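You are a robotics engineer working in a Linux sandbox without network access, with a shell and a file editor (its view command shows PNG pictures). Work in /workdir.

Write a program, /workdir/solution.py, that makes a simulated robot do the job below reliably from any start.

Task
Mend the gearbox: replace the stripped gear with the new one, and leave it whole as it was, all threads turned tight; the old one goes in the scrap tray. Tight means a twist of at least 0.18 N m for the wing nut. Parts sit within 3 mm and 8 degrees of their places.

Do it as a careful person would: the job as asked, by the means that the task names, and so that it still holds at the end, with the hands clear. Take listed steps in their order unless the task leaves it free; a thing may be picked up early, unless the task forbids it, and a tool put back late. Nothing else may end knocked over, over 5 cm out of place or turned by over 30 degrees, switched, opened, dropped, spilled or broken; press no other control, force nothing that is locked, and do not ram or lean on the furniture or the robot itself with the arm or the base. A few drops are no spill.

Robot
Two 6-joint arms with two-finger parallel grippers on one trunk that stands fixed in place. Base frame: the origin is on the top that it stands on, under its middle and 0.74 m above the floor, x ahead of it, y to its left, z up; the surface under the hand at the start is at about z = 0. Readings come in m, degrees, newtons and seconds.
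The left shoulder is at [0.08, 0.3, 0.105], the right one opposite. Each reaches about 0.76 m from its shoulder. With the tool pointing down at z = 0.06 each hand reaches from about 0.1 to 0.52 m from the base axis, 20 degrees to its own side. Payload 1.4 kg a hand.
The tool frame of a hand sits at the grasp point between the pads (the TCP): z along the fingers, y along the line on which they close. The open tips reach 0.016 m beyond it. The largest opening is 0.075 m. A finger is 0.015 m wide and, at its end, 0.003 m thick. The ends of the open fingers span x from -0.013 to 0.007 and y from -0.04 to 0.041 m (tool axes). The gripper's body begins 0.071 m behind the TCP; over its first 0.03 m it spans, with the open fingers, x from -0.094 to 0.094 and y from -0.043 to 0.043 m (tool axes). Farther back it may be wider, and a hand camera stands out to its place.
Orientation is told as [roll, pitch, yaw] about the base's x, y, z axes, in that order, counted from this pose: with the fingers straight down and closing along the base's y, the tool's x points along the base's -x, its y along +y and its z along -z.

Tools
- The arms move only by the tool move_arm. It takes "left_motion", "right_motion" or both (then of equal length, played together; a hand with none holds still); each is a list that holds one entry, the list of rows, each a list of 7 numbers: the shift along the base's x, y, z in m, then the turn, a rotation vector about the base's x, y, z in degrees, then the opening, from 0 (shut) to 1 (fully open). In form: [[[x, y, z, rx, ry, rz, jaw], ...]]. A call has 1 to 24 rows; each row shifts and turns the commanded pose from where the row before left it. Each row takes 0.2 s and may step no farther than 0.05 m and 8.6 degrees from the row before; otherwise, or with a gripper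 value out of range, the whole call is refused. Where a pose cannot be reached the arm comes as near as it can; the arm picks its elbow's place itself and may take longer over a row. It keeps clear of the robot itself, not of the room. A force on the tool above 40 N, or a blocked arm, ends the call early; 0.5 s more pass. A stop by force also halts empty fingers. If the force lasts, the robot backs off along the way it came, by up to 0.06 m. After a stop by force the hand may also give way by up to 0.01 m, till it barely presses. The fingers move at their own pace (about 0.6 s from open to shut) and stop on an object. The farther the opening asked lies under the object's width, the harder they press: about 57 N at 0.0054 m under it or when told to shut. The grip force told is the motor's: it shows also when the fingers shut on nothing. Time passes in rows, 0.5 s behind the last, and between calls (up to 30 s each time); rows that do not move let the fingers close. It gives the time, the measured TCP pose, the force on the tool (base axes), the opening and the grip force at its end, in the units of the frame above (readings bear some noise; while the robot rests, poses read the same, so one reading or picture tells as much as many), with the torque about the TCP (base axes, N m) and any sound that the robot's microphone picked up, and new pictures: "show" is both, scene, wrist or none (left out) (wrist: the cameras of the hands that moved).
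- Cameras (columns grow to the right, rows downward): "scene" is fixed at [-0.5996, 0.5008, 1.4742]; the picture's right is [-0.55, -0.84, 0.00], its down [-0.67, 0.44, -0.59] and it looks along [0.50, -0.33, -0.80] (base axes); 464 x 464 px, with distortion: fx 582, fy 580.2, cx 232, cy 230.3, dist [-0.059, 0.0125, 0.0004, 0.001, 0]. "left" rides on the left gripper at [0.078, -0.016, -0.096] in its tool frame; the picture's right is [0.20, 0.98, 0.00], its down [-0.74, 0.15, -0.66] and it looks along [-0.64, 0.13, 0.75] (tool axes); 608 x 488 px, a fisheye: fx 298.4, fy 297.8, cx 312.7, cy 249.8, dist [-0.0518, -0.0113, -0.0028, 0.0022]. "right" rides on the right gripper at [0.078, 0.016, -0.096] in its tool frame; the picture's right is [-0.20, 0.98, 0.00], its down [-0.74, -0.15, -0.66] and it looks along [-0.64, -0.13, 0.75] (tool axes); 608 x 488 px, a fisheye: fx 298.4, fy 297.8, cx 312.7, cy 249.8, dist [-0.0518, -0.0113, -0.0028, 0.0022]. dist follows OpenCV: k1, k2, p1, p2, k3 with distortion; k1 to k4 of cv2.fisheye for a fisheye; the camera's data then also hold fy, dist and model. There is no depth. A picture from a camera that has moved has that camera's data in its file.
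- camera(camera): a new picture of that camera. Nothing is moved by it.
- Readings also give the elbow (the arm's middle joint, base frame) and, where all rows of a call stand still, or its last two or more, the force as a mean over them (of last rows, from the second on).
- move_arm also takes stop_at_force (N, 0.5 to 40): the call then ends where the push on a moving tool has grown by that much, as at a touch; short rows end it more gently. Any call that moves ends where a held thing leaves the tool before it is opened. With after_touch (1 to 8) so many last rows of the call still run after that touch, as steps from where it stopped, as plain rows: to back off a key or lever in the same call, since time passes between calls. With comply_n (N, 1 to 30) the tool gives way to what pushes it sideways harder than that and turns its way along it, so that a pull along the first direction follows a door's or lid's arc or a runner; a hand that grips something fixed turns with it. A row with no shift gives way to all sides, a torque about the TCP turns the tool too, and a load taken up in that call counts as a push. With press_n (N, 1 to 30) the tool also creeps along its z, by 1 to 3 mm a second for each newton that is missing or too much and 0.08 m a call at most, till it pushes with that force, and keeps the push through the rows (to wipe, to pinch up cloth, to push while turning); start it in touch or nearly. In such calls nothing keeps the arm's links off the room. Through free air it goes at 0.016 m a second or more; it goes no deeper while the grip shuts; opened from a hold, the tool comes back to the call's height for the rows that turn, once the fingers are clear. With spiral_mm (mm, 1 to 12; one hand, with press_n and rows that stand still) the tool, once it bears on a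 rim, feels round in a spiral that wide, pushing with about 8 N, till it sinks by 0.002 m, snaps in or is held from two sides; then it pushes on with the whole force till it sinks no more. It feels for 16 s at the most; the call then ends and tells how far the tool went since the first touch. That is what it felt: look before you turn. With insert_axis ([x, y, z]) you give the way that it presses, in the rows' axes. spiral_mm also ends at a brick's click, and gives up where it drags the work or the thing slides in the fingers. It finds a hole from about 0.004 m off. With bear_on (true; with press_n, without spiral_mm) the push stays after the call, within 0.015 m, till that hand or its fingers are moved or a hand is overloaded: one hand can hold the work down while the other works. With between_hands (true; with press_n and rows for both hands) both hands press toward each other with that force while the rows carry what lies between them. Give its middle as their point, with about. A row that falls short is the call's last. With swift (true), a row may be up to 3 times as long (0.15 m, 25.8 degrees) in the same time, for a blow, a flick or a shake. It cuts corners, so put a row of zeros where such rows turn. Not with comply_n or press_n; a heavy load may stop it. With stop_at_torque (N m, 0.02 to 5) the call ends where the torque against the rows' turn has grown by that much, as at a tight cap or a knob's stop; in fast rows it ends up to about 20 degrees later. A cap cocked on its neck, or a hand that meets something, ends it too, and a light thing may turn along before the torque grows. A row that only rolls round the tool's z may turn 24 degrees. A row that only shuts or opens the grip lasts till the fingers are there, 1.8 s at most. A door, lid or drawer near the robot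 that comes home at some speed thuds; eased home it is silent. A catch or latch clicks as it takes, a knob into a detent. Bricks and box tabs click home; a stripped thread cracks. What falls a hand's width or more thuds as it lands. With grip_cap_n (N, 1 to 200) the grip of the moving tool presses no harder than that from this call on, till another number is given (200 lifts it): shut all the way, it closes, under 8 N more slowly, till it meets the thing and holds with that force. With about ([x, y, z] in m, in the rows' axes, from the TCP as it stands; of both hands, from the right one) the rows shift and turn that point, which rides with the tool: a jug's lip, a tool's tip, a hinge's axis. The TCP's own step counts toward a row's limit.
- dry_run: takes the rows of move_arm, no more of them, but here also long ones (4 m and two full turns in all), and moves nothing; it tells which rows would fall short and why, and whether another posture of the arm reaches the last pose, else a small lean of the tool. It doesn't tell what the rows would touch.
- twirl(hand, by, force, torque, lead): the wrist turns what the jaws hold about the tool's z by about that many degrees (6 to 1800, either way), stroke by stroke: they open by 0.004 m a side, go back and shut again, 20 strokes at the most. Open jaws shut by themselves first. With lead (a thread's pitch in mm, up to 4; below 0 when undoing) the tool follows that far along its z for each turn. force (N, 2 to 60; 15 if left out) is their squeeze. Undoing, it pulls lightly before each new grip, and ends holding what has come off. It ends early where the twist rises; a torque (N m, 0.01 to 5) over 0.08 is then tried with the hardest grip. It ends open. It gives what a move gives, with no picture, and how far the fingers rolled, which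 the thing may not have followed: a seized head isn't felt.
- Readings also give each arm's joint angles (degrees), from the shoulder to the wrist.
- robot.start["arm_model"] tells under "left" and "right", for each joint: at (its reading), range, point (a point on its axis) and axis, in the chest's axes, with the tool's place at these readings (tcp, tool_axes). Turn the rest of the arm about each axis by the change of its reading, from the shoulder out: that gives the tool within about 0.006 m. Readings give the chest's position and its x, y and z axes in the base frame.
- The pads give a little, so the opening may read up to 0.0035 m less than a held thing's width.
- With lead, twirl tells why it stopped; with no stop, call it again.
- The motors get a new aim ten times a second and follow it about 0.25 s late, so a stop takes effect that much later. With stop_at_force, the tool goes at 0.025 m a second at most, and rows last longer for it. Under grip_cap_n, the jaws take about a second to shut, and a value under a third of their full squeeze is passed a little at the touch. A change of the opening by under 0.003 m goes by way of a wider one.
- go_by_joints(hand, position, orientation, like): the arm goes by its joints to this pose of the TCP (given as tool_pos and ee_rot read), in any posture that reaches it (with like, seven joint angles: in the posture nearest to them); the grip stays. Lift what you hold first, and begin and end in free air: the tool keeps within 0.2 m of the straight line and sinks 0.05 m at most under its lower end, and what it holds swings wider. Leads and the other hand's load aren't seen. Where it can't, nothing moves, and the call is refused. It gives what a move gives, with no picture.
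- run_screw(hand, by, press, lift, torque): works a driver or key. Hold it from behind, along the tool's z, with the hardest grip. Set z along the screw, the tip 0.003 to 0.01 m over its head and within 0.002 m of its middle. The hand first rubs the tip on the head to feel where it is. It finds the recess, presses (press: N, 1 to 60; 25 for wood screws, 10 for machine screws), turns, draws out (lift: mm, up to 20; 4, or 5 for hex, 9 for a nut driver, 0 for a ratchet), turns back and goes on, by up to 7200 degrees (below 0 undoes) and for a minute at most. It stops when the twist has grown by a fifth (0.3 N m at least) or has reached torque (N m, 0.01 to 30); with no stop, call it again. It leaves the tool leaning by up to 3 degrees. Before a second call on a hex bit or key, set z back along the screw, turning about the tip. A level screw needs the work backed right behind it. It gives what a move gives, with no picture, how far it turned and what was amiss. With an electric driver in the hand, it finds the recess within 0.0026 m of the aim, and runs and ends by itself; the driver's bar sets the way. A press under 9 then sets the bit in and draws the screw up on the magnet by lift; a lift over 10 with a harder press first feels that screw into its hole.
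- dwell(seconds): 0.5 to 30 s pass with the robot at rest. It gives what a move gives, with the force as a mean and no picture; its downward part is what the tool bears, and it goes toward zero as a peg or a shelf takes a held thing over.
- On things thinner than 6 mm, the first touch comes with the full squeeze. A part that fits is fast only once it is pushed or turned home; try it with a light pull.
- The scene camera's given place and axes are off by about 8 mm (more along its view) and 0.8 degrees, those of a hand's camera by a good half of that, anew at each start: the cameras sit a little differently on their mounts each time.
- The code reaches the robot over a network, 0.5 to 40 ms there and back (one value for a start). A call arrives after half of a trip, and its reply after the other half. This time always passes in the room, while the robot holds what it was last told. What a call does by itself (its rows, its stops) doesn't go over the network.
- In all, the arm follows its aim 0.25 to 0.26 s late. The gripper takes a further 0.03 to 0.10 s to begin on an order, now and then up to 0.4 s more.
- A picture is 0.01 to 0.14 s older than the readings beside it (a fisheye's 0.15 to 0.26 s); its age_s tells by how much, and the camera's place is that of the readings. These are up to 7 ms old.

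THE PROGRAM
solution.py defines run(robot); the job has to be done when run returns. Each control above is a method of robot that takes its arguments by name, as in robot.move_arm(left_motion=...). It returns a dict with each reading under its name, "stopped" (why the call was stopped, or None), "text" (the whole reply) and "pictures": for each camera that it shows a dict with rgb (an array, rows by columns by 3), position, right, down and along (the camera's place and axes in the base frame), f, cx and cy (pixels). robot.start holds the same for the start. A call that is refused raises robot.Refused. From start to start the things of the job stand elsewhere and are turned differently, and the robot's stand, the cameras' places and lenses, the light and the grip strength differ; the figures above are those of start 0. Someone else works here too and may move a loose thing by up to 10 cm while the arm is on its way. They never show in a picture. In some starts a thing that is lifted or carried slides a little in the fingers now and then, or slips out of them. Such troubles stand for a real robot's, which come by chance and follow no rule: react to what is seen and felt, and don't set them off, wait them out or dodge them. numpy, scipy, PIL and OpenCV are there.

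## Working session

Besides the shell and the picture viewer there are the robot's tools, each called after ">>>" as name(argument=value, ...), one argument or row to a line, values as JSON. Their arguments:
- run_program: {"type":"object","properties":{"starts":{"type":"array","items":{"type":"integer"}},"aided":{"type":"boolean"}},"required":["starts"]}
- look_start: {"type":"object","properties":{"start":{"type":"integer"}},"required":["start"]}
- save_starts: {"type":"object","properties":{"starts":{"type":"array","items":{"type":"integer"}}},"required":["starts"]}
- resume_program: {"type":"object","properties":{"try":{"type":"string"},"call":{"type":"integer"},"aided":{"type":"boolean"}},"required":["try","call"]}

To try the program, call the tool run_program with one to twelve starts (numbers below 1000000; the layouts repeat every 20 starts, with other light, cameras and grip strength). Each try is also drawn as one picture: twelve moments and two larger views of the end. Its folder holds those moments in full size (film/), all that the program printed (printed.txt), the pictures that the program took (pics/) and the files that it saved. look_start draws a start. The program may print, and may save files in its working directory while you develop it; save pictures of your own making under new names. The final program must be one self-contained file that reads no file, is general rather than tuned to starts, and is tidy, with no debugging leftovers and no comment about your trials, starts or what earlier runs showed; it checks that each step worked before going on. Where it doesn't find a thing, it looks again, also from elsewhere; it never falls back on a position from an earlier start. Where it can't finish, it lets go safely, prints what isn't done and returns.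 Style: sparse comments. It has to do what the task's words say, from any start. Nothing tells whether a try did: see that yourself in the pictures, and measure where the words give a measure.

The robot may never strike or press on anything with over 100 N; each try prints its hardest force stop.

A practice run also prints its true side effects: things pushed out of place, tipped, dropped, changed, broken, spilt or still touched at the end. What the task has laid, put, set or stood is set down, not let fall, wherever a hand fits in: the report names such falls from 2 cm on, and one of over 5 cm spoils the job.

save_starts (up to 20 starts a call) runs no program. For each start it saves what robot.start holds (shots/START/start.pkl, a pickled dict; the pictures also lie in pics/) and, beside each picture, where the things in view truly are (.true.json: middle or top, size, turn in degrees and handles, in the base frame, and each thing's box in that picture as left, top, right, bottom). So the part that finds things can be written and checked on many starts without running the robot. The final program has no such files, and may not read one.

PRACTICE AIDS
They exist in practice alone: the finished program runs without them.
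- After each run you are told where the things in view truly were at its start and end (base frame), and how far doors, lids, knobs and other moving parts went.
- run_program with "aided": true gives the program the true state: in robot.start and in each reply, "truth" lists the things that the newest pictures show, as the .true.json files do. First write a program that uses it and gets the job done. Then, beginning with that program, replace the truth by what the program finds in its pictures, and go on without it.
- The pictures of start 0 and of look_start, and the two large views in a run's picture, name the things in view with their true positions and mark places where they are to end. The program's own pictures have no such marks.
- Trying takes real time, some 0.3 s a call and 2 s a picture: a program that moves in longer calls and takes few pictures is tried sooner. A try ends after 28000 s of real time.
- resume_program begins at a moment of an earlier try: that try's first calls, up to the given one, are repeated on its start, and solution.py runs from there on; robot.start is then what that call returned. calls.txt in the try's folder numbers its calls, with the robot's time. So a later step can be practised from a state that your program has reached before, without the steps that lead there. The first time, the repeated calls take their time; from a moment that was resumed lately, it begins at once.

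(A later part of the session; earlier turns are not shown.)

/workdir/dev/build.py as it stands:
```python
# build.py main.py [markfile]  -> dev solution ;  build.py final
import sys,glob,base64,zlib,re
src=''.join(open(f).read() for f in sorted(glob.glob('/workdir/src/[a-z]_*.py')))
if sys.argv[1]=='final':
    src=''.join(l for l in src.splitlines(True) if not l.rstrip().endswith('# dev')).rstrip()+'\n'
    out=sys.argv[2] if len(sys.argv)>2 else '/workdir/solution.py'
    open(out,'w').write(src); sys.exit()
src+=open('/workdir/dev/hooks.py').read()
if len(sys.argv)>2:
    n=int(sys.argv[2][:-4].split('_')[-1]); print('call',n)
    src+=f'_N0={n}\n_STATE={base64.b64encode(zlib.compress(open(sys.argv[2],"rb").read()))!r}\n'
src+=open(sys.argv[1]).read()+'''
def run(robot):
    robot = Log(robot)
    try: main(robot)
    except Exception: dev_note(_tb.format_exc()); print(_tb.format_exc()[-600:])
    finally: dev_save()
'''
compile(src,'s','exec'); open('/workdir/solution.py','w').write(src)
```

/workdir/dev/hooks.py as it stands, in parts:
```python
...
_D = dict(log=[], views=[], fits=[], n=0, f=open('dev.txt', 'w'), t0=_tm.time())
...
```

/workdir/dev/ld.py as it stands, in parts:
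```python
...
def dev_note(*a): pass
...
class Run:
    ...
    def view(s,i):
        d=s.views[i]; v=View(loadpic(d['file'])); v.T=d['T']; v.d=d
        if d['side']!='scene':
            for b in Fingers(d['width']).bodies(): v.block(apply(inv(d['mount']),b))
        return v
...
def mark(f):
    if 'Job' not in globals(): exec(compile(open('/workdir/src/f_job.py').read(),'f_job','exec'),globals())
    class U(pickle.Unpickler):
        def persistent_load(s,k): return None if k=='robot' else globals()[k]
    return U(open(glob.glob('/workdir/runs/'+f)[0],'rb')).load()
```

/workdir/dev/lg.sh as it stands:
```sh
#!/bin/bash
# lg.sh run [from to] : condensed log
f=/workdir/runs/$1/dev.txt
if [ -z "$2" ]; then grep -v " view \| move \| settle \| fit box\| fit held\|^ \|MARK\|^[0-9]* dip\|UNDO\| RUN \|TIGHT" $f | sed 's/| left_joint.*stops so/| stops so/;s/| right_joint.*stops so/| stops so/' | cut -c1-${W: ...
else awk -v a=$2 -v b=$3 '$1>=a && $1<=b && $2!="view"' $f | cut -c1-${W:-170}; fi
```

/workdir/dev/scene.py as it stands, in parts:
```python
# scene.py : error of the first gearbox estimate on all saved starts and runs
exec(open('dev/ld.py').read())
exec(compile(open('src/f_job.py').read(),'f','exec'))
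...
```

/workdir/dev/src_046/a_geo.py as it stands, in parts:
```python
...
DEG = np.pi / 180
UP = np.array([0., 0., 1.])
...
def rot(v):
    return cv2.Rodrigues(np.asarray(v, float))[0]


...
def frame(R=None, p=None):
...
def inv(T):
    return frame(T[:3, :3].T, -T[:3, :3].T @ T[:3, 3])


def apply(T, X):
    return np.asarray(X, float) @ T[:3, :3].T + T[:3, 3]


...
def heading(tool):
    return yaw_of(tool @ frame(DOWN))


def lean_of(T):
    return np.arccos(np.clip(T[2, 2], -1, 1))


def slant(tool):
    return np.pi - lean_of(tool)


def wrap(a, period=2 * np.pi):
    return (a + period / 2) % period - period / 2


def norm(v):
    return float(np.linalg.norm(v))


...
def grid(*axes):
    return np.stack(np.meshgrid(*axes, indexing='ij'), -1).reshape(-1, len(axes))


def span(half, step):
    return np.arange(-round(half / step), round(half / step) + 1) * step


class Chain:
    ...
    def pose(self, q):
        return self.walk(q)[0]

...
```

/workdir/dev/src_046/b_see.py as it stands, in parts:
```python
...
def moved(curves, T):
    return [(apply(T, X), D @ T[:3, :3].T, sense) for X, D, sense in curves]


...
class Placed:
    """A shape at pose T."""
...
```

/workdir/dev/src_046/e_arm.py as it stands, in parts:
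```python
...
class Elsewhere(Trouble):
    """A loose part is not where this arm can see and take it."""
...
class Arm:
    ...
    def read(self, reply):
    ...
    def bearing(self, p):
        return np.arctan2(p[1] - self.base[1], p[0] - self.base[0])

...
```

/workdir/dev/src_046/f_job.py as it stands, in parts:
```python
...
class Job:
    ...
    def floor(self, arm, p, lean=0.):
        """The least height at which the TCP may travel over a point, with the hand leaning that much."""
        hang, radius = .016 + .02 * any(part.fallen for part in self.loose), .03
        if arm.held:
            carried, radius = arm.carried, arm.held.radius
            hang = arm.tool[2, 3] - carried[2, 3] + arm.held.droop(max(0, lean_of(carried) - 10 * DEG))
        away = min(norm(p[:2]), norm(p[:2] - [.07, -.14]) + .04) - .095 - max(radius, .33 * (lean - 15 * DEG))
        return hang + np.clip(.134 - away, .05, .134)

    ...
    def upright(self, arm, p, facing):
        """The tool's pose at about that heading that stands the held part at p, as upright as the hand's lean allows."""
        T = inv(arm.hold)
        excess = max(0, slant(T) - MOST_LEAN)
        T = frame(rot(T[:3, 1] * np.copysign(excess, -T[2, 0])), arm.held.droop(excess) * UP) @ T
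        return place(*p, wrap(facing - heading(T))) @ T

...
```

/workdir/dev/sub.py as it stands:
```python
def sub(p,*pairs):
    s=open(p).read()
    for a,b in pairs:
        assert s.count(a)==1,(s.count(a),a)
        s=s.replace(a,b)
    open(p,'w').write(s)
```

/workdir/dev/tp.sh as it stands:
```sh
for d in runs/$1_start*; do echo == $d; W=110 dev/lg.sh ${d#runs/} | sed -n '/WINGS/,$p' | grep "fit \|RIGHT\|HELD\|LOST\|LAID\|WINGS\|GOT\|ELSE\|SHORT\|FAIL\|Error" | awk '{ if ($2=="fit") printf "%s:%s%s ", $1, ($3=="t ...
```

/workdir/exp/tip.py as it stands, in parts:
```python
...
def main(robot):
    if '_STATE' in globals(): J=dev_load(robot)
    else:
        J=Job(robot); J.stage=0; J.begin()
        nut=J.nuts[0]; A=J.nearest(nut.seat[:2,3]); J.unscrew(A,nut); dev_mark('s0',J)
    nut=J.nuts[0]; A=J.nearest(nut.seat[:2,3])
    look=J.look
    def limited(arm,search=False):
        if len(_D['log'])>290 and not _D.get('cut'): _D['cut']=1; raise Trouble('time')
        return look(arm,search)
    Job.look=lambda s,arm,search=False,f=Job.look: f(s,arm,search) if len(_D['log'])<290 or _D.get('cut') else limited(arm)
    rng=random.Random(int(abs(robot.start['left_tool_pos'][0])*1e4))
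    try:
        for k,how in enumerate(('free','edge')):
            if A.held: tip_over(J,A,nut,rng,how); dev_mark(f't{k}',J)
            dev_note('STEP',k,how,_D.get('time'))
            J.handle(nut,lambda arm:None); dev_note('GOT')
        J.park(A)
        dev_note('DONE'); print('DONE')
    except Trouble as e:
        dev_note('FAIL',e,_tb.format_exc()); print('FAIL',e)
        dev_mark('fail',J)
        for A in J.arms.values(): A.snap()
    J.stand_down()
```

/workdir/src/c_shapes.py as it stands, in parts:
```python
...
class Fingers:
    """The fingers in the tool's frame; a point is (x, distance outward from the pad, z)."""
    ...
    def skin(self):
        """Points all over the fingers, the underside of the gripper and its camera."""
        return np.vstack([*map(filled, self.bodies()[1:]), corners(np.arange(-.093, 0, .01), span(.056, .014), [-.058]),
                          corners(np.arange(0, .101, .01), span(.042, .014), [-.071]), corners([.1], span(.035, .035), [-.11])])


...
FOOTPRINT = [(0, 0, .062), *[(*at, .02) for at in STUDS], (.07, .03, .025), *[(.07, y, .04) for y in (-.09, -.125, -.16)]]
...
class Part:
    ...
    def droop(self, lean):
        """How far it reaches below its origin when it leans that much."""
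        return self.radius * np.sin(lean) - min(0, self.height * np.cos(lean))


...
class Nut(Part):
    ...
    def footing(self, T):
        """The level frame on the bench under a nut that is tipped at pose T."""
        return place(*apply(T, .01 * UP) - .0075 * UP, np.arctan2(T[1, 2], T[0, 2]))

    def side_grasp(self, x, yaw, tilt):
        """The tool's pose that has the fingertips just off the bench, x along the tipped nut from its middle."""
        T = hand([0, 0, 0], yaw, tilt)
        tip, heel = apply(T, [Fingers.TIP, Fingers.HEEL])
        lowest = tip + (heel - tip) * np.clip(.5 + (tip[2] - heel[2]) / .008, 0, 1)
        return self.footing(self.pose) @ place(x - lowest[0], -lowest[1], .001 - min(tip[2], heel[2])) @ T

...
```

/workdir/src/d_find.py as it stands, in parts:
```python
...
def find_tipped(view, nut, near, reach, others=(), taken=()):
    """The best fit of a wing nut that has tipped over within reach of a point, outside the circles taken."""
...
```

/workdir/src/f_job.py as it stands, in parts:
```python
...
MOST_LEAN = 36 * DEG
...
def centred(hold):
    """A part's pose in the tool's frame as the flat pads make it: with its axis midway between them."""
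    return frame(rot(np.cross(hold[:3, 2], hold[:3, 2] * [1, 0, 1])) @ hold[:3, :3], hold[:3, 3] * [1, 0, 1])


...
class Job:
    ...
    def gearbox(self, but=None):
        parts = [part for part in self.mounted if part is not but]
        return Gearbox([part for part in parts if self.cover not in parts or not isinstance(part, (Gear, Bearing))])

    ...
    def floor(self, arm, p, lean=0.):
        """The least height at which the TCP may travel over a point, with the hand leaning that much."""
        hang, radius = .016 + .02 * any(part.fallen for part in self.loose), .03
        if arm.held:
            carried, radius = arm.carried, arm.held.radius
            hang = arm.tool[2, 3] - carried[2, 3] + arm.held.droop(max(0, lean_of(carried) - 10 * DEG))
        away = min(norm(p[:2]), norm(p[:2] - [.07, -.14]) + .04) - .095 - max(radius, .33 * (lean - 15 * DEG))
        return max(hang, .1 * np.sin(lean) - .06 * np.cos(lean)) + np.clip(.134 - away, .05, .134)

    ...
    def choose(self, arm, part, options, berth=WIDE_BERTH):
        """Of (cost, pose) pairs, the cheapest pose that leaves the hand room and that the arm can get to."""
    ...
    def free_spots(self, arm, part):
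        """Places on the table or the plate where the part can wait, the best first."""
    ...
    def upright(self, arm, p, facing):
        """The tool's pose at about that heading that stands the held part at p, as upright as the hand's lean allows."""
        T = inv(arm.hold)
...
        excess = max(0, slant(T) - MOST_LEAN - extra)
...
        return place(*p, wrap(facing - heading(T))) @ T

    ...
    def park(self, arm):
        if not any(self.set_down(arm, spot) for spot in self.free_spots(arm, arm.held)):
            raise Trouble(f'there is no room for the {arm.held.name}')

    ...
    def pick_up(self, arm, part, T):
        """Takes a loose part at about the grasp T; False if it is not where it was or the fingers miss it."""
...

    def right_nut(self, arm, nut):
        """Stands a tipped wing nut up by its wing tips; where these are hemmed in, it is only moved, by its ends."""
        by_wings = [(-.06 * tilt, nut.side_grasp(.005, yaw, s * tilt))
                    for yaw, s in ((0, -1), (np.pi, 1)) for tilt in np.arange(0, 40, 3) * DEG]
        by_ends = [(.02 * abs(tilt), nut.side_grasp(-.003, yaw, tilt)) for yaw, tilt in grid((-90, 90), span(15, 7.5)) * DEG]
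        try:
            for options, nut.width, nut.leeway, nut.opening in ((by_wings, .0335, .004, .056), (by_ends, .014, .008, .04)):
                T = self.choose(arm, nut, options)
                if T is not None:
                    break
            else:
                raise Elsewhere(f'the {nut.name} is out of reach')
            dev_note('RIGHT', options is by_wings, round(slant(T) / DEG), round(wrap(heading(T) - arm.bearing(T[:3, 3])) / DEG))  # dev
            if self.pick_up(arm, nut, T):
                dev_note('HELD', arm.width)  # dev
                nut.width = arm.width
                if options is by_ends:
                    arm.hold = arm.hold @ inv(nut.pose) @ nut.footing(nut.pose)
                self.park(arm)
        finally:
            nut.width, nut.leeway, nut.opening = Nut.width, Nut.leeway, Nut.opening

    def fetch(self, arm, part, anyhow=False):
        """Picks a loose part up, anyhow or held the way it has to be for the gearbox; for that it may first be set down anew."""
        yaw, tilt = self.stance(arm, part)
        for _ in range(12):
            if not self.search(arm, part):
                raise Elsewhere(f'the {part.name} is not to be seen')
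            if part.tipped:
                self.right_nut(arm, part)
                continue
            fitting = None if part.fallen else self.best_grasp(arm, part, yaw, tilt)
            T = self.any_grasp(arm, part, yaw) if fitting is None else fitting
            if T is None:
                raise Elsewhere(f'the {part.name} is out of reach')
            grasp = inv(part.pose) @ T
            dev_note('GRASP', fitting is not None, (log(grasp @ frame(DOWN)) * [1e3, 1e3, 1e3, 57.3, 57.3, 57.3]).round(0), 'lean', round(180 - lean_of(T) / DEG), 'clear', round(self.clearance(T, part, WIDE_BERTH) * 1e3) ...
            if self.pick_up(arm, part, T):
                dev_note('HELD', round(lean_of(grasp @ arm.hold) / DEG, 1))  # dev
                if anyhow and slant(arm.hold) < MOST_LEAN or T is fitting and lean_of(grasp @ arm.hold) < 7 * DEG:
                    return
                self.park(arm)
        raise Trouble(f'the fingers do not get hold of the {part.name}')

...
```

```bash
cd /workdir; cat > /tmp/e.py <<'E'
exec(open('dev/sub.py').read())
sub('src/f_job.py',
("""        extra = np.clip(slant(T) - MOST_LEAN - 32 * DEG, 0, 14 * DEG) if isinstance(arm.held, Nut) else 0.
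        excess = max(0, slant(T) - MOST_LEAN - extra)
        T = frame(rot(T[:3, 1] * np.copysign(excess, -T[2, 0])), (arm.held.droop(excess) + .062 * extra) * UP) @ T
""","""        excess = max(0, slant(T) - MOST_LEAN)
        T = frame(rot(T[:3, 1] * np.copysign(excess, -T[2, 0])), arm.held.droop(excess) * UP) @ T
"""),
("""        return max(hang, .1 * np.sin(lean) - .06 * np.cos(lean)) + np.clip(.134 - away, .05, .134)""","""        return hang + np.clip(.134 - away, .05, .134)"""),
("""        for _ in range(12):
            if not self.search""","""        for attempt in range(12):
            if not self.search"""),
("self.right_nut(arm, part)","self.right_nut(arm, part, (27, 18, 33)[attempt % 3] * DEG)"))
src=open('src/f_job.py').read()
a=src.index("    def right_nut"); b=src.index("    def fetch")
src=src[:a]+'''    def right_nut(self, arm, nut, best_tilt):
        """Takes a tipped wing nut by its wing tips and turns it up by one stage: from its wings onto its barrel, or upright.

        Where the wing tips are hemmed in, it is taken by its ends and only moved.
        """
        by_wings = [(.06 * abs(tilt - best_tilt), nut.side_grasp(.005, yaw, sense * tilt))
                    for yaw, sense in ((0, -1), (np.pi, 1)) for tilt in np.arange(0, 34, 3) * DEG]
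        by_ends = [(.02 * abs(tilt), nut.side_grasp(-.003, yaw, tilt)) for yaw, tilt in grid((-90, 90), span(15, 7.5)) * DEG]
        try:
            for options, nut.width, nut.leeway, nut.opening in ((by_wings, .0345, .004, .056), (by_ends, .014, .008, .04)):
                T = self.choose(arm, nut, options)
                if T is not None:
                    break
            else:
                raise Elsewhere(f'the {nut.name} is out of reach')
            dev_note('RIGHT', options is by_wings, round(lean_of(nut.pose) / DEG), round(slant(T) / DEG), round(wrap(heading(T) - arm.bearing(T[:3, 3])) / DEG))  # dev
            if self.pick_up(arm, nut, T):
                dev_note('HELD', arm.width)  # dev
                nut.width = arm.width
                if options is by_ends:
                    arm.hold = arm.hold @ inv(nut.pose) @ nut.footing(nut.pose)
                elif lean_of(nut.pose) > 105 * DEG:
                    arm.hold = arm.hold @ inv(nut.RESTS[0])
                self.park(arm)
        finally:
            nut.width, nut.leeway, nut.opening = Nut.width, Nut.leeway, Nut.opening

'''+src[b:]
open('src/f_job.py','w').write(src)
sub('exp/tip.py',("len(_D['log'])>290","len(_D['log'])>275"),("len(_D['log'])<290","len(_D['log'])<276"))
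E
python /tmp/e.py
cat > /tmp/b.py <<'E'
exec(open('dev/ld.py').read())
k=int(sys.argv[1])
if k:
    J=mark(f'048_start3/mark_s0_*.pkl'); nut=J.nuts[0]; A=J.arms['left']
    class Rb:
        def dry_run(s,**k): return dict(text="")
    A.robot=Rb(); J.is_clear=lambda *a:True
    nut.opening=.056
    for yaw,s in ((0,-1),(np.pi,1)):
      for tilt in (0,9,18,27,33):
        nut.pose=nut.RESTS[1]; A.hold=centred(inv(nut.side_grasp(.005,yaw,s*tilt*DEG))@nut.pose)@inv(nut.RESTS[0]); A.held=nut
        res=[]
        for p in [p for p,_ in zip(J.free_spots(A,nut),range(40))][::8]:
            U=J.upright(A,p,A.bearing(p))
            T=J.choose(A,nut,[(.008*abs(spin)**1.5,J.upright(A,p,A.bearing(p)+spin)) for spin in span(100,20)*DEG])
            res.append(None if T is None else round(wrap(heading(T)-A.bearing(p))/DEG))
        X=apply(U,Fingers(.056).skin()); N=U@A.hold@nut.RESTS[0]
        print(round(yaw),tilt,res,'slant',round(slant(U)/DEG),'nut lean',round(lean_of(N)/DEG),'low',X[:,2].min().round(4),(X[:,2]-.12*np.linalg.norm(X-U[:3,3],axis=1)).min().round(4))
for r in sorted(glob.glob('runs/04[57]_start*'))[k::2]:
    R=Run(r); name=r[5:]
    marks=sorted((int(f[:-4].split('_')[-1]),os.path.basename(f)) for f in glob.glob(r+'/mark_s*.pkl'))
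    out=[];wide=[]
    for i,d in enumerate(R.views):
        if d['side']=='scene' or 'T' not in d: continue
        prev=[m for m in marks if m[0]<d['n']]
        if not prev: continue
        fs=[f for f in d['fits'] if f['name'] in('first wing nut','second wing nut')]
        first=0<d['n']-prev[-1][0]<=3 and prev[-1][1].split('_')[1] in('s9','s10')
        if not (first or any(f['score']<.55 for f in fs)): continue
        J=mark(name+'/'+prev[-1][1]); v=R.view(i); oth=[Placed(J.gearbox(),inv(v.T))]
        for f in fs[:1]:
            if .36<f['score']<.53 and '208' not in name:
                nut=[n for n in J.nuts if n.name==f['name']][0]
                L=find_tipped(v,nut,(v.T@f['C'])[:2,3],.021,oth,FOOTPRINT); out.append((round(f['score'],2),round(L.score,2)))
        if first:
            taken=[*FOOTPRINT,(*J.tray,.09),*[(*o.pose[:2,3],o.radius) for o in J.loose]]
            near=v.T[:2,3]+.08*v.T[:2,2]/norm(v.T[:2,2])
            L=find_tipped(v,J.nuts[0],near,.129,oth,taken); wide.append((round(L.score,2),((v.T@L.C)[:2,3]*1e3).round().astype(int).tolist()))
    print(name,out,'WIDE',wide,flush=True)
E
(timeout 150 python /tmp/b.py 0 > /tmp/b0.txt 2>&1 &  timeout 150 python /tmp/b.py 1 > /tmp/b1.txt 2>&1; wait); cat /tmp/b0.txt /tmp/b1.txt | sed 's/np.float64//g;s/[()]//g'
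```

```text
045_start192 [0.51, 0.43] WIDE [0.45, [-82, 107], 0.41, [100, 106]]
045_start195 [0.51, 0.42, 0.53, 0.33] WIDE [0.32, [-66, 345]]
045_start198 [] WIDE [0.45, [-87, 110]]
045_start200 [] WIDE [0.43, [-82, -194]]
045_start202 [0.52, 0.31, 0.47, 0.37] WIDE [0.22, [-201, 467], 0.37, [-81, 112]]
045_start205 [] WIDE [0.28, [25, 324]]
047_start170 [0.51, 0.36, 0.51, 0.39] WIDE [0.39, [-89, -186]]
047_start204 [] WIDE [0.37, [102, -264]]
047_start208 [] WIDE [0.45, [-81, 106], 0.6, [1, 129]]
047_start210 [0.52, 0.41] WIDE [0.38, [-64, -260], 0.22, [-21, 393]]
047_start212 [0.49, 0.39, 0.52, 0.4] WIDE [0.26, [-270, 469], 0.39, [-84, 89]]
047_start214 [0.52, 0.39] WIDE [0.35, [-168, 522]]
0 0 [20, 0, 60, 60, -40] slant 33 nut lean 90 low 0.003 -0.0013
0 9 [20, 0, 60, 20, -40] slant 24 nut lean 90 low 0.0016 -0.0026
0 18 [0, 0, 0, 0, 0] slant 15 nut lean 90 low 0.0016 -0.0026
0 27 [0, 0, 0, 0, 0] slant 6 nut lean 90 low 0.0023 -0.0019
0 33 [0, 0, 0, 0, 0] slant 0 nut lean 90 low 0.0037 -0.0006
3 0 [40, 40, -40, 0, -40] slant 33 nut lean 90 low 0.0016 -0.0022
3 9 [0, 0, 0, 0, 0] slant 24 nut lean 90 low 0.0017 -0.0021
3 18 [0, 0, 0, 0, 0] slant 15 nut lean 90 low 0.0033 -0.0005
3 27 [0, 0, 0, 0, 0] slant 6 nut lean 90 low 0.0052 0.0009
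3 33 [0, 0, 0, 0, 0] slant 0 nut lean 90 low 0.0052 0.0009
045_start193 [0.51, 0.39] WIDE [0.38, [-87, -187]]
045_start196 [0.5, 0.36] WIDE [0.43, [-60, -247]]
045_start199 [0.44, 0.34] WIDE [0.4, [-60, -246], 0.26, [17, 284]]
045_start201 [] WIDE [0.45, [-81, 107], 0.43, [98, 118]]
045_start203 [0.5, 0.42] WIDE [0.3, [3, 222], 0.42, [-82, 105]]
045_start206 [] WIDE [0.4, [90, -395], 0.42, [-288, 709]]
047_start198 [] WIDE [0.45, [103, 102]]
047_start207 [0.53, 0.34, 0.52, 0.39] WIDE [0.35, [-24, 59], 0.24, [-23, 282]]
047_start209 [] WIDE [0.4, [-76, -191], 0.38, [-89, 110]]
047_start211 [0.52, 0.37] WIDE [0.39, [-86, -189]]
047_start213 [0.51, 0.4, 0.5, 0.39, 0.52, 0.38] WIDE [0.36, [-82, -192]]
047_start217 [0.51, 0.28] WIDE [0.38, [88, -393], 0.31, [-219, 602]]
```

```bash
cd /workdir; python dev/build.py exp/tip.py
```

```text
(no output)
```

>>> run_program(
  starts=[0,1,3,4,5,6,7,8],
)

```text
start 0: the program ran to its end; ended at 476 s after 281 calls; force stops 0; side effects: none; picture: runs/051_start0/film.png
truly, at the start (base frame, m): new gear middle [0.27, 0.321, 0.018], turned 151.0 degrees; gearbox cover middle [0.31, 0.05, 0.072], turned -90.0 degrees; wing nut middle [0.31, 0.123, 0.073], turned -90.0 degrees; wing nut middle [0.31, -0.023, 0.073], turned -90.0 degrees; spline cap middle [0.31, 0.05, 0.108], turned -90.0 degrees; scrap tray top [0.32, -0.27, 0.004], turned -90.0 degrees; scrap tray middle [0.32, -0.27, 0.015], turned -90.0 degrees; leaflet middle [0.599, 0.079, 0.133], turned -70.0 degrees; parts bin middle [0.665, -0.48, 0.063], turned -88.0 degrees
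truly, at the end (base frame, m): new gear middle [0.27, 0.321, 0.018], turned 151.0 degrees; gearbox cover middle [0.31, 0.05, 0.072], turned -90.0 degrees; wing nut middle [0.297, 0.219, 0.008], turned -5.0 degrees; wing nut middle [0.31, -0.023, 0.073], turned -90.0 degrees; spline cap middle [0.31, 0.05, 0.108], turned -90.0 degrees; scrap tray top [0.32, -0.27, 0.004], turned -90.0 degrees; scrap tray middle [0.32, -0.27, 0.015], turned -90.0 degrees; parts bin middle [0.665, -0.48, 0.063], turned -88.0 degrees
FAIL time

start 1: the program ran to its end; ended at 512 s after 295 calls; force stops 1, the hardest at 40 N; side effects: none; picture: runs/051_start1/film.png
truly, at the start (base frame, m): new gear middle [0.367, 0.334, 0.018], turned 166.0 degrees; gearbox cover middle [0.31, 0.1, 0.072], turned -90.0 degrees; wing nut middle [0.31, 0.173, 0.073], turned -90.0 degrees; wing nut middle [0.31, 0.027, 0.073], turned -90.0 degrees; spline cap middle [0.31, 0.1, 0.108], turned -90.0 degrees; scrap tray top [0.32, -0.22, 0.004], turned -90.0 degrees; scrap tray middle [0.32, -0.22, 0.015], turned -90.0 degrees; leaflet middle [0.651, 0.2, 0.133], turned -82.0 degrees; parts bin middle [0.665, -0.43, 0.063], turned -88.0 degrees
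truly, at the end (base frame, m): new gear middle [0.367, 0.334, 0.018], turned 166.0 degrees; gearbox cover middle [0.31, 0.1, 0.072], turned -90.0 degrees; wing nut middle [0.176, 0.125, 0.01], turned -30.0 degrees; wing nut middle [0.31, 0.027, 0.073], turned -90.0 degrees; spline cap middle [0.31, 0.1, 0.108], turned -90.0 degrees; scrap tray top [0.32, -0.22, 0.004], turned -90.0 degrees; scrap tray middle [0.32, -0.22, 0.015], turned -90.0 degrees; parts bin middle [0.665, -0.43, 0.063], turned -88.0 degrees; leaflet middle [0.651, 0.2, 0.133], turned -82.0 degrees
FAIL time

start 3: the program ran to its end; ended at 450 s after 273 calls; force stops 0; side effects: none; picture: runs/051_start3/film.png
truly, at the start (base frame, m): new gear middle [0.197, 0.381, 0.018], turned 158.0 degrees; gearbox cover middle [0.36, 0.1, 0.072], turned -90.0 degrees; wing nut middle [0.36, 0.173, 0.073], turned -90.0 degrees; wing nut middle [0.36, 0.027, 0.073], turned -90.0 degrees; spline cap middle [0.36, 0.1, 0.108], turned -90.0 degrees; scrap tray top [0.37, -0.22, 0.004], turned -90.0 degrees; scrap tray middle [0.37, -0.22, 0.015], turned -90.0 degrees; parts bin middle [0.715, -0.43, 0.063], turned -88.0 degrees; leaflet middle [0.668, -0.025, 0.133], turned -94.0 degrees
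truly, at the end (base frame, m): new gear middle [0.197, 0.381, 0.018], turned 158.0 degrees; gearbox cover middle [0.36, 0.1, 0.072], turned -90.0 degrees; wing nut middle [0.343, 0.291, 0.01], turned 179.0 degrees; wing nut middle [0.36, 0.027, 0.073], turned -90.0 degrees; spline cap middle [0.36, 0.1, 0.108], turned -90.0 degrees; scrap tray top [0.37, -0.22, 0.004], turned -90.0 degrees; scrap tray middle [0.37, -0.22, 0.015], turned -90.0 degrees
DONE

start 4: the program ran to its end; ended at 565 s after 281 calls; force stops 0; side effects: none; picture: runs/051_start4/film.png
truly, at the start (base frame, m): new gear middle [0.166, 0.222, 0.018], turned 91.0 degrees; gearbox cover middle [0.31, -0.05, 0.072], turned -90.0 degrees; wing nut middle [0.31, 0.023, 0.073], turned -90.0 degrees; wing nut middle [0.31, -0.123, 0.073], turned -90.0 degrees; spline cap middle [0.31, -0.05, 0.108], turned -90.0 degrees; scrap tray top [0.32, -0.37, 0.004], turned -90.0 degrees; scrap tray middle [0.32, -0.37, 0.015], turned -90.0 degrees; leaflet middle [0.564, -0.121, 0.133], turned -86.0 degrees; parts bin middle [0.665, -0.58, 0.063], turned -88.0 degrees
truly, at the end (base frame, m): new gear middle [0.166, 0.222, 0.018], turned 91.0 degrees; gearbox cover middle [0.31, -0.05, 0.072], turned -90.0 degrees; wing nut middle [0.348, 0.165, 0.008], turned -125.0 degrees; wing nut middle [0.31, -0.123, 0.073], turned -90.0 degrees; spline cap middle [0.31, -0.05, 0.108], turned -90.0 degrees; scrap tray top [0.32, -0.37, 0.004], turned -90.0 degrees; scrap tray middle [0.32, -0.37, 0.015], turned -90.0 degrees; leaflet middle [0.623, -0.13, 0.133], turned -89.0 degrees; parts bin middle [0.665, -0.58, 0.063], turned -88.0 degrees
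FAIL time

start 5: the program ran to its end; ended at 369 s after 204 calls; force stops 0; side effects: none; picture: runs/051_start5/film.png
truly, at the start (base frame, m): new gear middle [0.248, 0.303, 0.018], turned -165.0 degrees; gearbox cover middle [0.26, 0.1, 0.072], turned -90.0 degrees; wing nut middle [0.26, 0.173, 0.073], turned -90.0 degrees; wing nut middle [0.26, 0.027, 0.073], turned -90.0 degrees; spline cap middle [0.26, 0.1, 0.108], turned -90.0 degrees; scrap tray top [0.27, -0.22, 0.004], turned -90.0 degrees; scrap tray middle [0.27, -0.22, 0.015], turned -90.0 degrees; leaflet middle [0.57, 0.202, 0.133], turned -85.0 degrees; parts bin middle [0.615, -0.43, 0.063], turned -88.0 degrees
truly, at the end (base frame, m): new gear middle [0.248, 0.303, 0.018], turned -165.0 degrees; gearbox cover middle [0.26, 0.1, 0.072], turned -90.0 degrees; wing nut middle [0.057, 0.555, 0.01], turned -42.0 degrees; wing nut middle [0.26, 0.027, 0.073], turned -90.0 degrees; spline cap middle [0.26, 0.1, 0.108], turned -90.0 degrees; scrap tray top [0.27, -0.22, 0.004], turned -90.0 degrees; scrap tray middle [0.27, -0.22, 0.015], turned -90.0 degrees; leaflet middle [0.57, 0.202, 0.133], turned -85.0 degrees; parts bin middle [0.615, -0.43, 0.063], turned -88.0 degrees
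FAIL the fingers do not get hold of the first wing nut

start 6: the program ran to its end; ended at 503 s after 282 calls; force stops 0; side effects: none; picture: runs/051_start6/film.png
truly, at the start (base frame, m): new gear middle [0.265, 0.279, 0.018], turned -6.0 degrees; gearbox cover middle [0.26, 0.0, 0.072], turned -90.0 degrees; wing nut middle [0.26, 0.073, 0.073], turned -90.0 degrees; wing nut middle [0.26, -0.073, 0.073], turned -90.0 degrees; spline cap middle [0.26, 0.0, 0.108], turned -90.0 degrees; scrap tray top [0.27, -0.32, 0.004], turned -90.0 degrees; scrap tray middle [0.27, -0.32, 0.015], turned -90.0 degrees; leaflet middle [0.554, -0.058, 0.133], turned -87.0 degrees; parts bin middle [0.615, -0.53, 0.063], turned -88.0 degrees
truly, at the end (base frame, m): new gear middle [0.265, 0.279, 0.018], turned -6.0 degrees; gearbox cover middle [0.26, 0.0, 0.072], turned -90.0 degrees; wing nut middle [0.229, 0.176, 0.007], turned 73.0 degrees; wing nut middle [0.26, -0.073, 0.073], turned -90.0 degrees; spline cap middle [0.26, 0.0, 0.108], turned -90.0 degrees; scrap tray top [0.27, -0.32, 0.004], turned -90.0 degrees; scrap tray middle [0.27, -0.32, 0.015], turned -90.0 degrees; parts bin middle [0.615, -0.53, 0.063], turned -88.0 degrees; leaflet middle [0.554, -0.058, 0.133], turned -87.0 degrees
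FAIL time

start 7: the program ran to its end; ended at 510 s after 281 calls; force stops 0; side effects: none; picture: runs/051_start7/film.png
truly, at the start (base frame, m): new gear middle [0.305, 0.205, 0.018], turned -171.0 degrees; gearbox cover middle [0.31, 0.0, 0.072], turned -90.0 degrees; wing nut middle [0.31, 0.073, 0.073], turned -90.0 degrees; wing nut middle [0.31, -0.073, 0.073], turned -90.0 degrees; spline cap middle [0.31, 0.0, 0.108], turned -90.0 degrees; scrap tray top [0.32, -0.32, 0.004], turned -90.0 degrees; scrap tray middle [0.32, -0.32, 0.015], turned -90.0 degrees; leaflet middle [0.596, -0.135, 0.133], turned -83.0 degrees; parts bin middle [0.665, -0.53, 0.063], turned -88.0 degrees
truly, at the end (base frame, m): new gear middle [0.305, 0.205, 0.018], turned -171.0 degrees; gearbox cover middle [0.31, 0.0, 0.072], turned -90.0 degrees; wing nut middle [0.189, 0.075, 0.008], turned -149.0 degrees; wing nut middle [0.31, -0.073, 0.073], turned -90.0 degrees; spline cap middle [0.31, 0.0, 0.108], turned -90.0 degrees; scrap tray top [0.32, -0.32, 0.004], turned -90.0 degrees; scrap tray middle [0.32, -0.32, 0.015], turned -90.0 degrees; leaflet middle [0.596, -0.135, 0.133], turned -83.0 degrees; parts bin middle [0.665, -0.53, 0.063], turned -88.0 degrees
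FAIL time

start 8: the program ran to its end; ended at 176 s after 103 calls; force stops 0; side effects: none; picture: runs/051_start8/film.png
truly, at the start (base frame, m): new gear middle [0.437, 0.369, 0.018], turned 110.0 degrees; gearbox cover middle [0.36, 0.1, 0.072], turned -90.0 degrees; wing nut middle [0.36, 0.173, 0.073], turned -90.0 degrees; wing nut middle [0.36, 0.027, 0.073], turned -90.0 degrees; spline cap middle [0.36, 0.1, 0.108], turned -90.0 degrees; scrap tray top [0.37, -0.22, 0.004], turned -90.0 degrees; scrap tray middle [0.37, -0.22, 0.015], turned -90.0 degrees; leaflet middle [0.685, 0.073, 0.133], turned -84.0 degrees; parts bin middle [0.715, -0.43, 0.063], turned -88.0 degrees
truly, at the end (base frame, m): new gear middle [0.437, 0.369, 0.018], turned 110.0 degrees; gearbox cover middle [0.36, 0.1, 0.072], turned -90.0 degrees; wing nut middle [0.329, 0.426, 0.008], turned -140.0 degrees; wing nut middle [0.36, 0.027, 0.073], turned -90.0 degrees; spline cap middle [0.36, 0.1, 0.108], turned -90.0 degrees; scrap tray top [0.37, -0.22, 0.004], turned -90.0 degrees; scrap tray middle [0.37, -0.22, 0.015], turned -90.0 degrees
FAIL the first wing nut has slipped out of the fingers
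While clearing the left hand: the first wing nut has slipped out of the fingers.
While clearing the left hand: the first wing nut has slipped out of the fingers.
```

```bash
cd /workdir; dev/tp.sh 051 | sed 's/[0-9]*:u0\.[0-3][0-9]* //g'
```

```text
== runs/051_start0
[114 WINGS True 0.0364 -38] [122 LAID [-0.2805  0.4814  0.    ] 216 35 0.012] 124:T0.3 124:T0.58 [125 RIGHT True 123 27 -69] 127:T0.5 131:T0.54 [137 HELD 0.0335] 146:T0.61 148:T0.62 [149 RIGHT True 123 18 39] 151:T0.5 155:T0.59 [161 HELD 0.0362] 169:T0.54 171:T0.56 [172 RIGHT True 123 33 19] 174:T0.53 176:u0.41 176:T0.58 [177 RIGHT True 90 27 20] 179:T0.52 183:T0.57 [189 HELD 0.0355] [191 SHORT time_s: 324.4 | left_tool_pos: [0.3025, ] 199:u0.61 201:u0.66 204:u0.65 208:u0.56 [213 HELD 0.0] [213 GOT] 
222:u0.62 225:u0.65 227:u0.63 [233 WINGS True 0.0364 -38] [241 LAID [-0.0323  0.1412  0.    ] 191 30 0.025] 243:T0.49 243:T0.49 245:T0.51 248:T0.5 250:T0.51 [251 RIGHT False 90 15 -46] 253:T0.38 255:T0.46 [256 RIGHT False 90 15 -47] 258:T0.45 262:T0.66 [268 HELD 0.0131] [275 FAIL time Traceback (most recent call last):] 
== runs/051_start1
[109 WINGS True 0.0364 -38] [116 LAID [-0.2952  0.4844  0.    ] 285 30 0.014] 118:T0.22 118:T0.54 [119 RIGHT True 90 27 19] 121:T0.55 125:T0.55 [128 HELD 0.0355] 137:u0.68 139:u0.63 142:u0.59 146:u0.6 [149 HELD 0.1] [149 GOT] 
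158:u0.63 162:u0.71 164:u0.67 [170 WINGS True 0.0364 -38] [178 LAID [-0.0316  0.1412  0.    ] 179 30 0.025] 180:T0.55 [181 RIGHT False 123 15 -47] 183:T0.58 187:T0.56 [191 SHORT time_s: 332.9 | left_tool_pos: [0.237, 0] 196:T0.29 196:T0.58 [197 RIGHT True 90 0 -63] 199:T0.63 203:T0.47 [209 HELD 0.0355] 220:T0.63 222:T0.58 [223 RIGHT True 90 33 -31] 225:T0.59 229:T0.54 [234 SHORT time_s: 407.4 | left_tool_pos: [0.1696, ] [234 LOST first wing nut [-0.1386 -0.0067  0.05  ] ] 238:S0.26 238:u0.41 238:T0.55 240:u0.42 240:T0.66 [241 RIGHT True 123 27 -17] 243:T0.55 247:T0.61 [253 HELD 0.0365] 261:T0.61 263:T0.57 [264 RIGHT True 90 18 -43] 266:T0.64 270:T0.44 [276 HELD 0.0346] [279 FAIL time Traceback (most recent call last):] 292:u0.64 
== runs/051_start3
[108 WINGS True 0.0364 -38] [115 LAID [-0.0358  0.1668  0.    ] 215 35 0.012] 117:T0.29 117:T0.52 [118 RIGHT True 123 27 44] 120:T0.53 124:T0.58 [130 HELD 0.0364] 138:T0.53 140:T0.5 [141 RIGHT True 90 15 -1] 143:T0.59 147:T0.58 [153 HELD 0.0355] 161:u0.63 163:u0.62 166:u0.57 170:u0.54 170:T0.41 [175 HELD 0.3] [175 GOT] 
183:u0.64 186:u0.63 188:u0.56 [194 WINGS True 0.0364 -38] [202 LAID [-0.0512  0.1412  0.    ] 188 29 0.025] 204:T0.25 204:u0.4 204:T0.65 [205 RIGHT False 90 15 -61] 207:T0.47 211:T0.43 [217 HELD 0.0185] 225:T0.44 227:T0.72 [228 RIGHT True 90 18 -84] 230:T0.6 234:T0.55 [240 HELD 0.0354] 249:u0.62 251:u0.69 254:u0.61 258:u0.54 258:T0.38 [261 HELD 0.1] [261 GOT] 
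269:u0.64 
== runs/051_start4
[112 WINGS True 0.0365 -38] [120 LAID [0.013  0.2293 0.    ] 107 35 0.012] 122:T0.61 [123 RIGHT True 90 27 -43] 125:T0.59 129:T0.66 [134 HELD 0.0354] 143:T0.03 145:T0.04 145:u0.41 145:T0.4 147:T0.05 147:u0.52 147:T0.41 151:u0.57 155:u0.59 [161 HELD 0.2] 169:u0.71 171:u0.61 174:u0.68 178:u0.52 178:T0.36 [184 HELD 0.3] [184 GOT] 
192:u0.68 196:u0.59 198:u0.57 [202 WINGS True 0.0365 -38] [210 LAID [-0.0323  0.1412  0.    ] 191 30 0.025] 212:T0.69 [213 RIGHT False 90 15 -22] 215:T0.49 219:T0.48 [224 HELD 0.0148] 232:T0.57 234:T0.73 [235 RIGHT True 90 3 -62] 237:T0.61 241:T0.57 [247 HELD 0.0357] [249 SHORT time_s: 428.1 | left_tool_pos: [0.2932, ] [249 LOST first wing nut [-0.0166  0.1793  0.0559] ] 253:S0.36 253:u0.43 253:T0.44 255:T0.27 255:T0.43 257:T0.28 257:T0.44 259:u0.41 259:T0.46 [259 ELSEWHERE the first wing nut is out of reach] 263:T0.41 263:u0.43 263:T0.32 266:T0.34 268:T0.14 268:T0.45 270:T0.06 270:T0.38 272:T0.06 272:T0.39 274:T0.08 274:T0.21 [275 FAIL time Traceback (most recent call last):] 
== runs/051_start5
[110 WINGS True 0.0363 -38] [118 LAID [-0.2009  0.4915  0.    ] 188 35 0.012] 120:T0.53 [121 RIGHT True 123 27 86] 123:T0.5 127:T0.51 [133 HELD 0.0363] [135 SHORT time_s: 229.4 | left_tool_pos: [0.0379, ] [135 LOST first wing nut [-0.2354  0.4922  0.0734] ] 139:T0.28 139:u0.44 139:T0.38 142:T0.35 144:u0.45 144:T0.39 147:T0.37 149:u0.46 149:T0.38 152:T0.37 154:u0.47 154:T0.37 157:T0.36 159:u0.47 159:T0.41 162:T0.36 164:u0.44 164:T0.35 167:T0.33 169:u0.42 169:T0.38 172:T0.35 174:u0.47 174:T0.37 177:T0.39 179:u0.42 179:T0.35 182:T0.35 184:u0.47 184:T0.36 187:T0.36 189:u0.43 189:T0.36 192:T0.4 194:u0.43 194:T0.38 197:T0.33 [197 FAIL the fingers do not get hold of the first ] 
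== runs/051_start6
[113 WINGS True 0.0364 -38] [120 LAID [-0.307   0.5859  0.    ] 18 29 0.014] 122:T0.58 [123 RIGHT True 90 27 -88] 125:T0.69 129:T0.58 137:T0.02 137:T0.59 [138 RIGHT True 90 18 62] 140:T0.38 142:u0.43 142:T0.6 [143 RIGHT True 90 33 63] 145:T0.55 149:T0.47 152:T0.57 [153 RIGHT True 90 27 63] 156:T0.46 160:T0.53 168:u0.62 172:u0.48 172:T0.35 176:u0.5 176:T0.36 [181 HELD 0.2] [181 GOT] 
189:u0.56 192:u0.72 194:u0.62 [200 WINGS True 0.0364 -38] [208 LAID [-0.0182  0.1412  0.    ] 169 29 0.019] 210:T0.22 210:T0.58 [211 RIGHT False 90 15 -60] 213:T0.46 217:T0.61 [223 HELD 0.014] 231:T0.42 233:T0.53 [234 RIGHT True 90 9 90] 236:T0.46 240:T0.41 243:T0.57 [244 RIGHT True 90 9 90] 246:T0.49 250:T0.41 253:T0.54 [254 RIGHT True 90 9 90] 256:T0.46 260:T0.45 [264 HELD 0.0353] 272:T0.63 274:T0.76 [275 RIGHT True 123 18 19] [276 FAIL time Traceback (most recent call last):] 
== runs/051_start7
[111 WINGS True 0.0363 -38] [119 LAID [-0.273   0.5932  0.    ] 216 30 0.014] 121:T0.33 121:T0.61 [122 RIGHT True 123 27 -68] 124:T0.46 128:T0.61 136:T0.29 136:u0.4 136:T0.54 [137 RIGHT True 123 18 -67] 139:T0.5 143:T0.54 151:T0.36 151:T0.51 153:T0.39 153:T0.51 155:T0.39 155:T0.56 [156 RIGHT True 123 33 -70] 158:T0.46 160:T0.51 [161 RIGHT True 123 27 101] 163:T0.53 167:T0.53 [173 HELD 0.0366] 182:T0.52 184:T0.63 [185 RIGHT True 90 0 -5] 187:T0.51 191:T0.58 [197 HELD 0.0356] 205:T0.65 207:T0.44 [208 RIGHT True 90 3 -9] 210:u0.43 210:T0.53 212:T0.54 [213 RIGHT True 123 0 -7] 215:u0.42 215:T0.55 219:u0.41 219:T0.61 227:T0.53 [228 RIGHT True 123 18 -54] 230:T0.47 234:T0.53 [240 HELD 0.0363] 248:T0.55 250:T0.53 [251 RIGHT True 90 0 2] 253:T0.44 255:T0.58 [256 RIGHT True 90 0 9] 258:T0.42 262:T0.58 [268 HELD 0.0356] [275 FAIL time Traceback (most recent call last):] 
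== runs/051_start8
```

```bash
cd /workdir && python dev/build.py final && wc solution.py && grep -n "dev_\|ON_SIDE\|# dev\|open(\|pickle\|truth" solution.py; python -m pyflakes solution.py; python -m py_compile solution.py && cp solution.py dev/final_052.py; grep -c "#" solution.py; grep -n "#" solution.py | head -80
```

```text
 1867 11253 88070 solution.py
17
19:# ---------------------------------------------------------------- geometry
160:# ---------------------------------------------------------------- pictures
390:# ---------------------------------------------------------------- shapes
519:    # tipped toward x, it lies on its barrel or is propped on its wings
579:# ---------------------------------------------------------------- finding things
581:AHEAD = place(.3)  # the middle of the table between the arms
794:# ---------------------------------------------------------------- the arms
829:    CALM = 3  # still rows after which the arm is at rest even in the camera's delayed picture
929:    # seeing
990:    # moving
1141:# ---------------------------------------------------------------- the job
1170:    # looking
1294:    # getting about
1361:    # taking and leaving
1596:    # putting together
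1665:    # wing nuts
1781:    # the whole job
python3.13: No module named pyflakes
```

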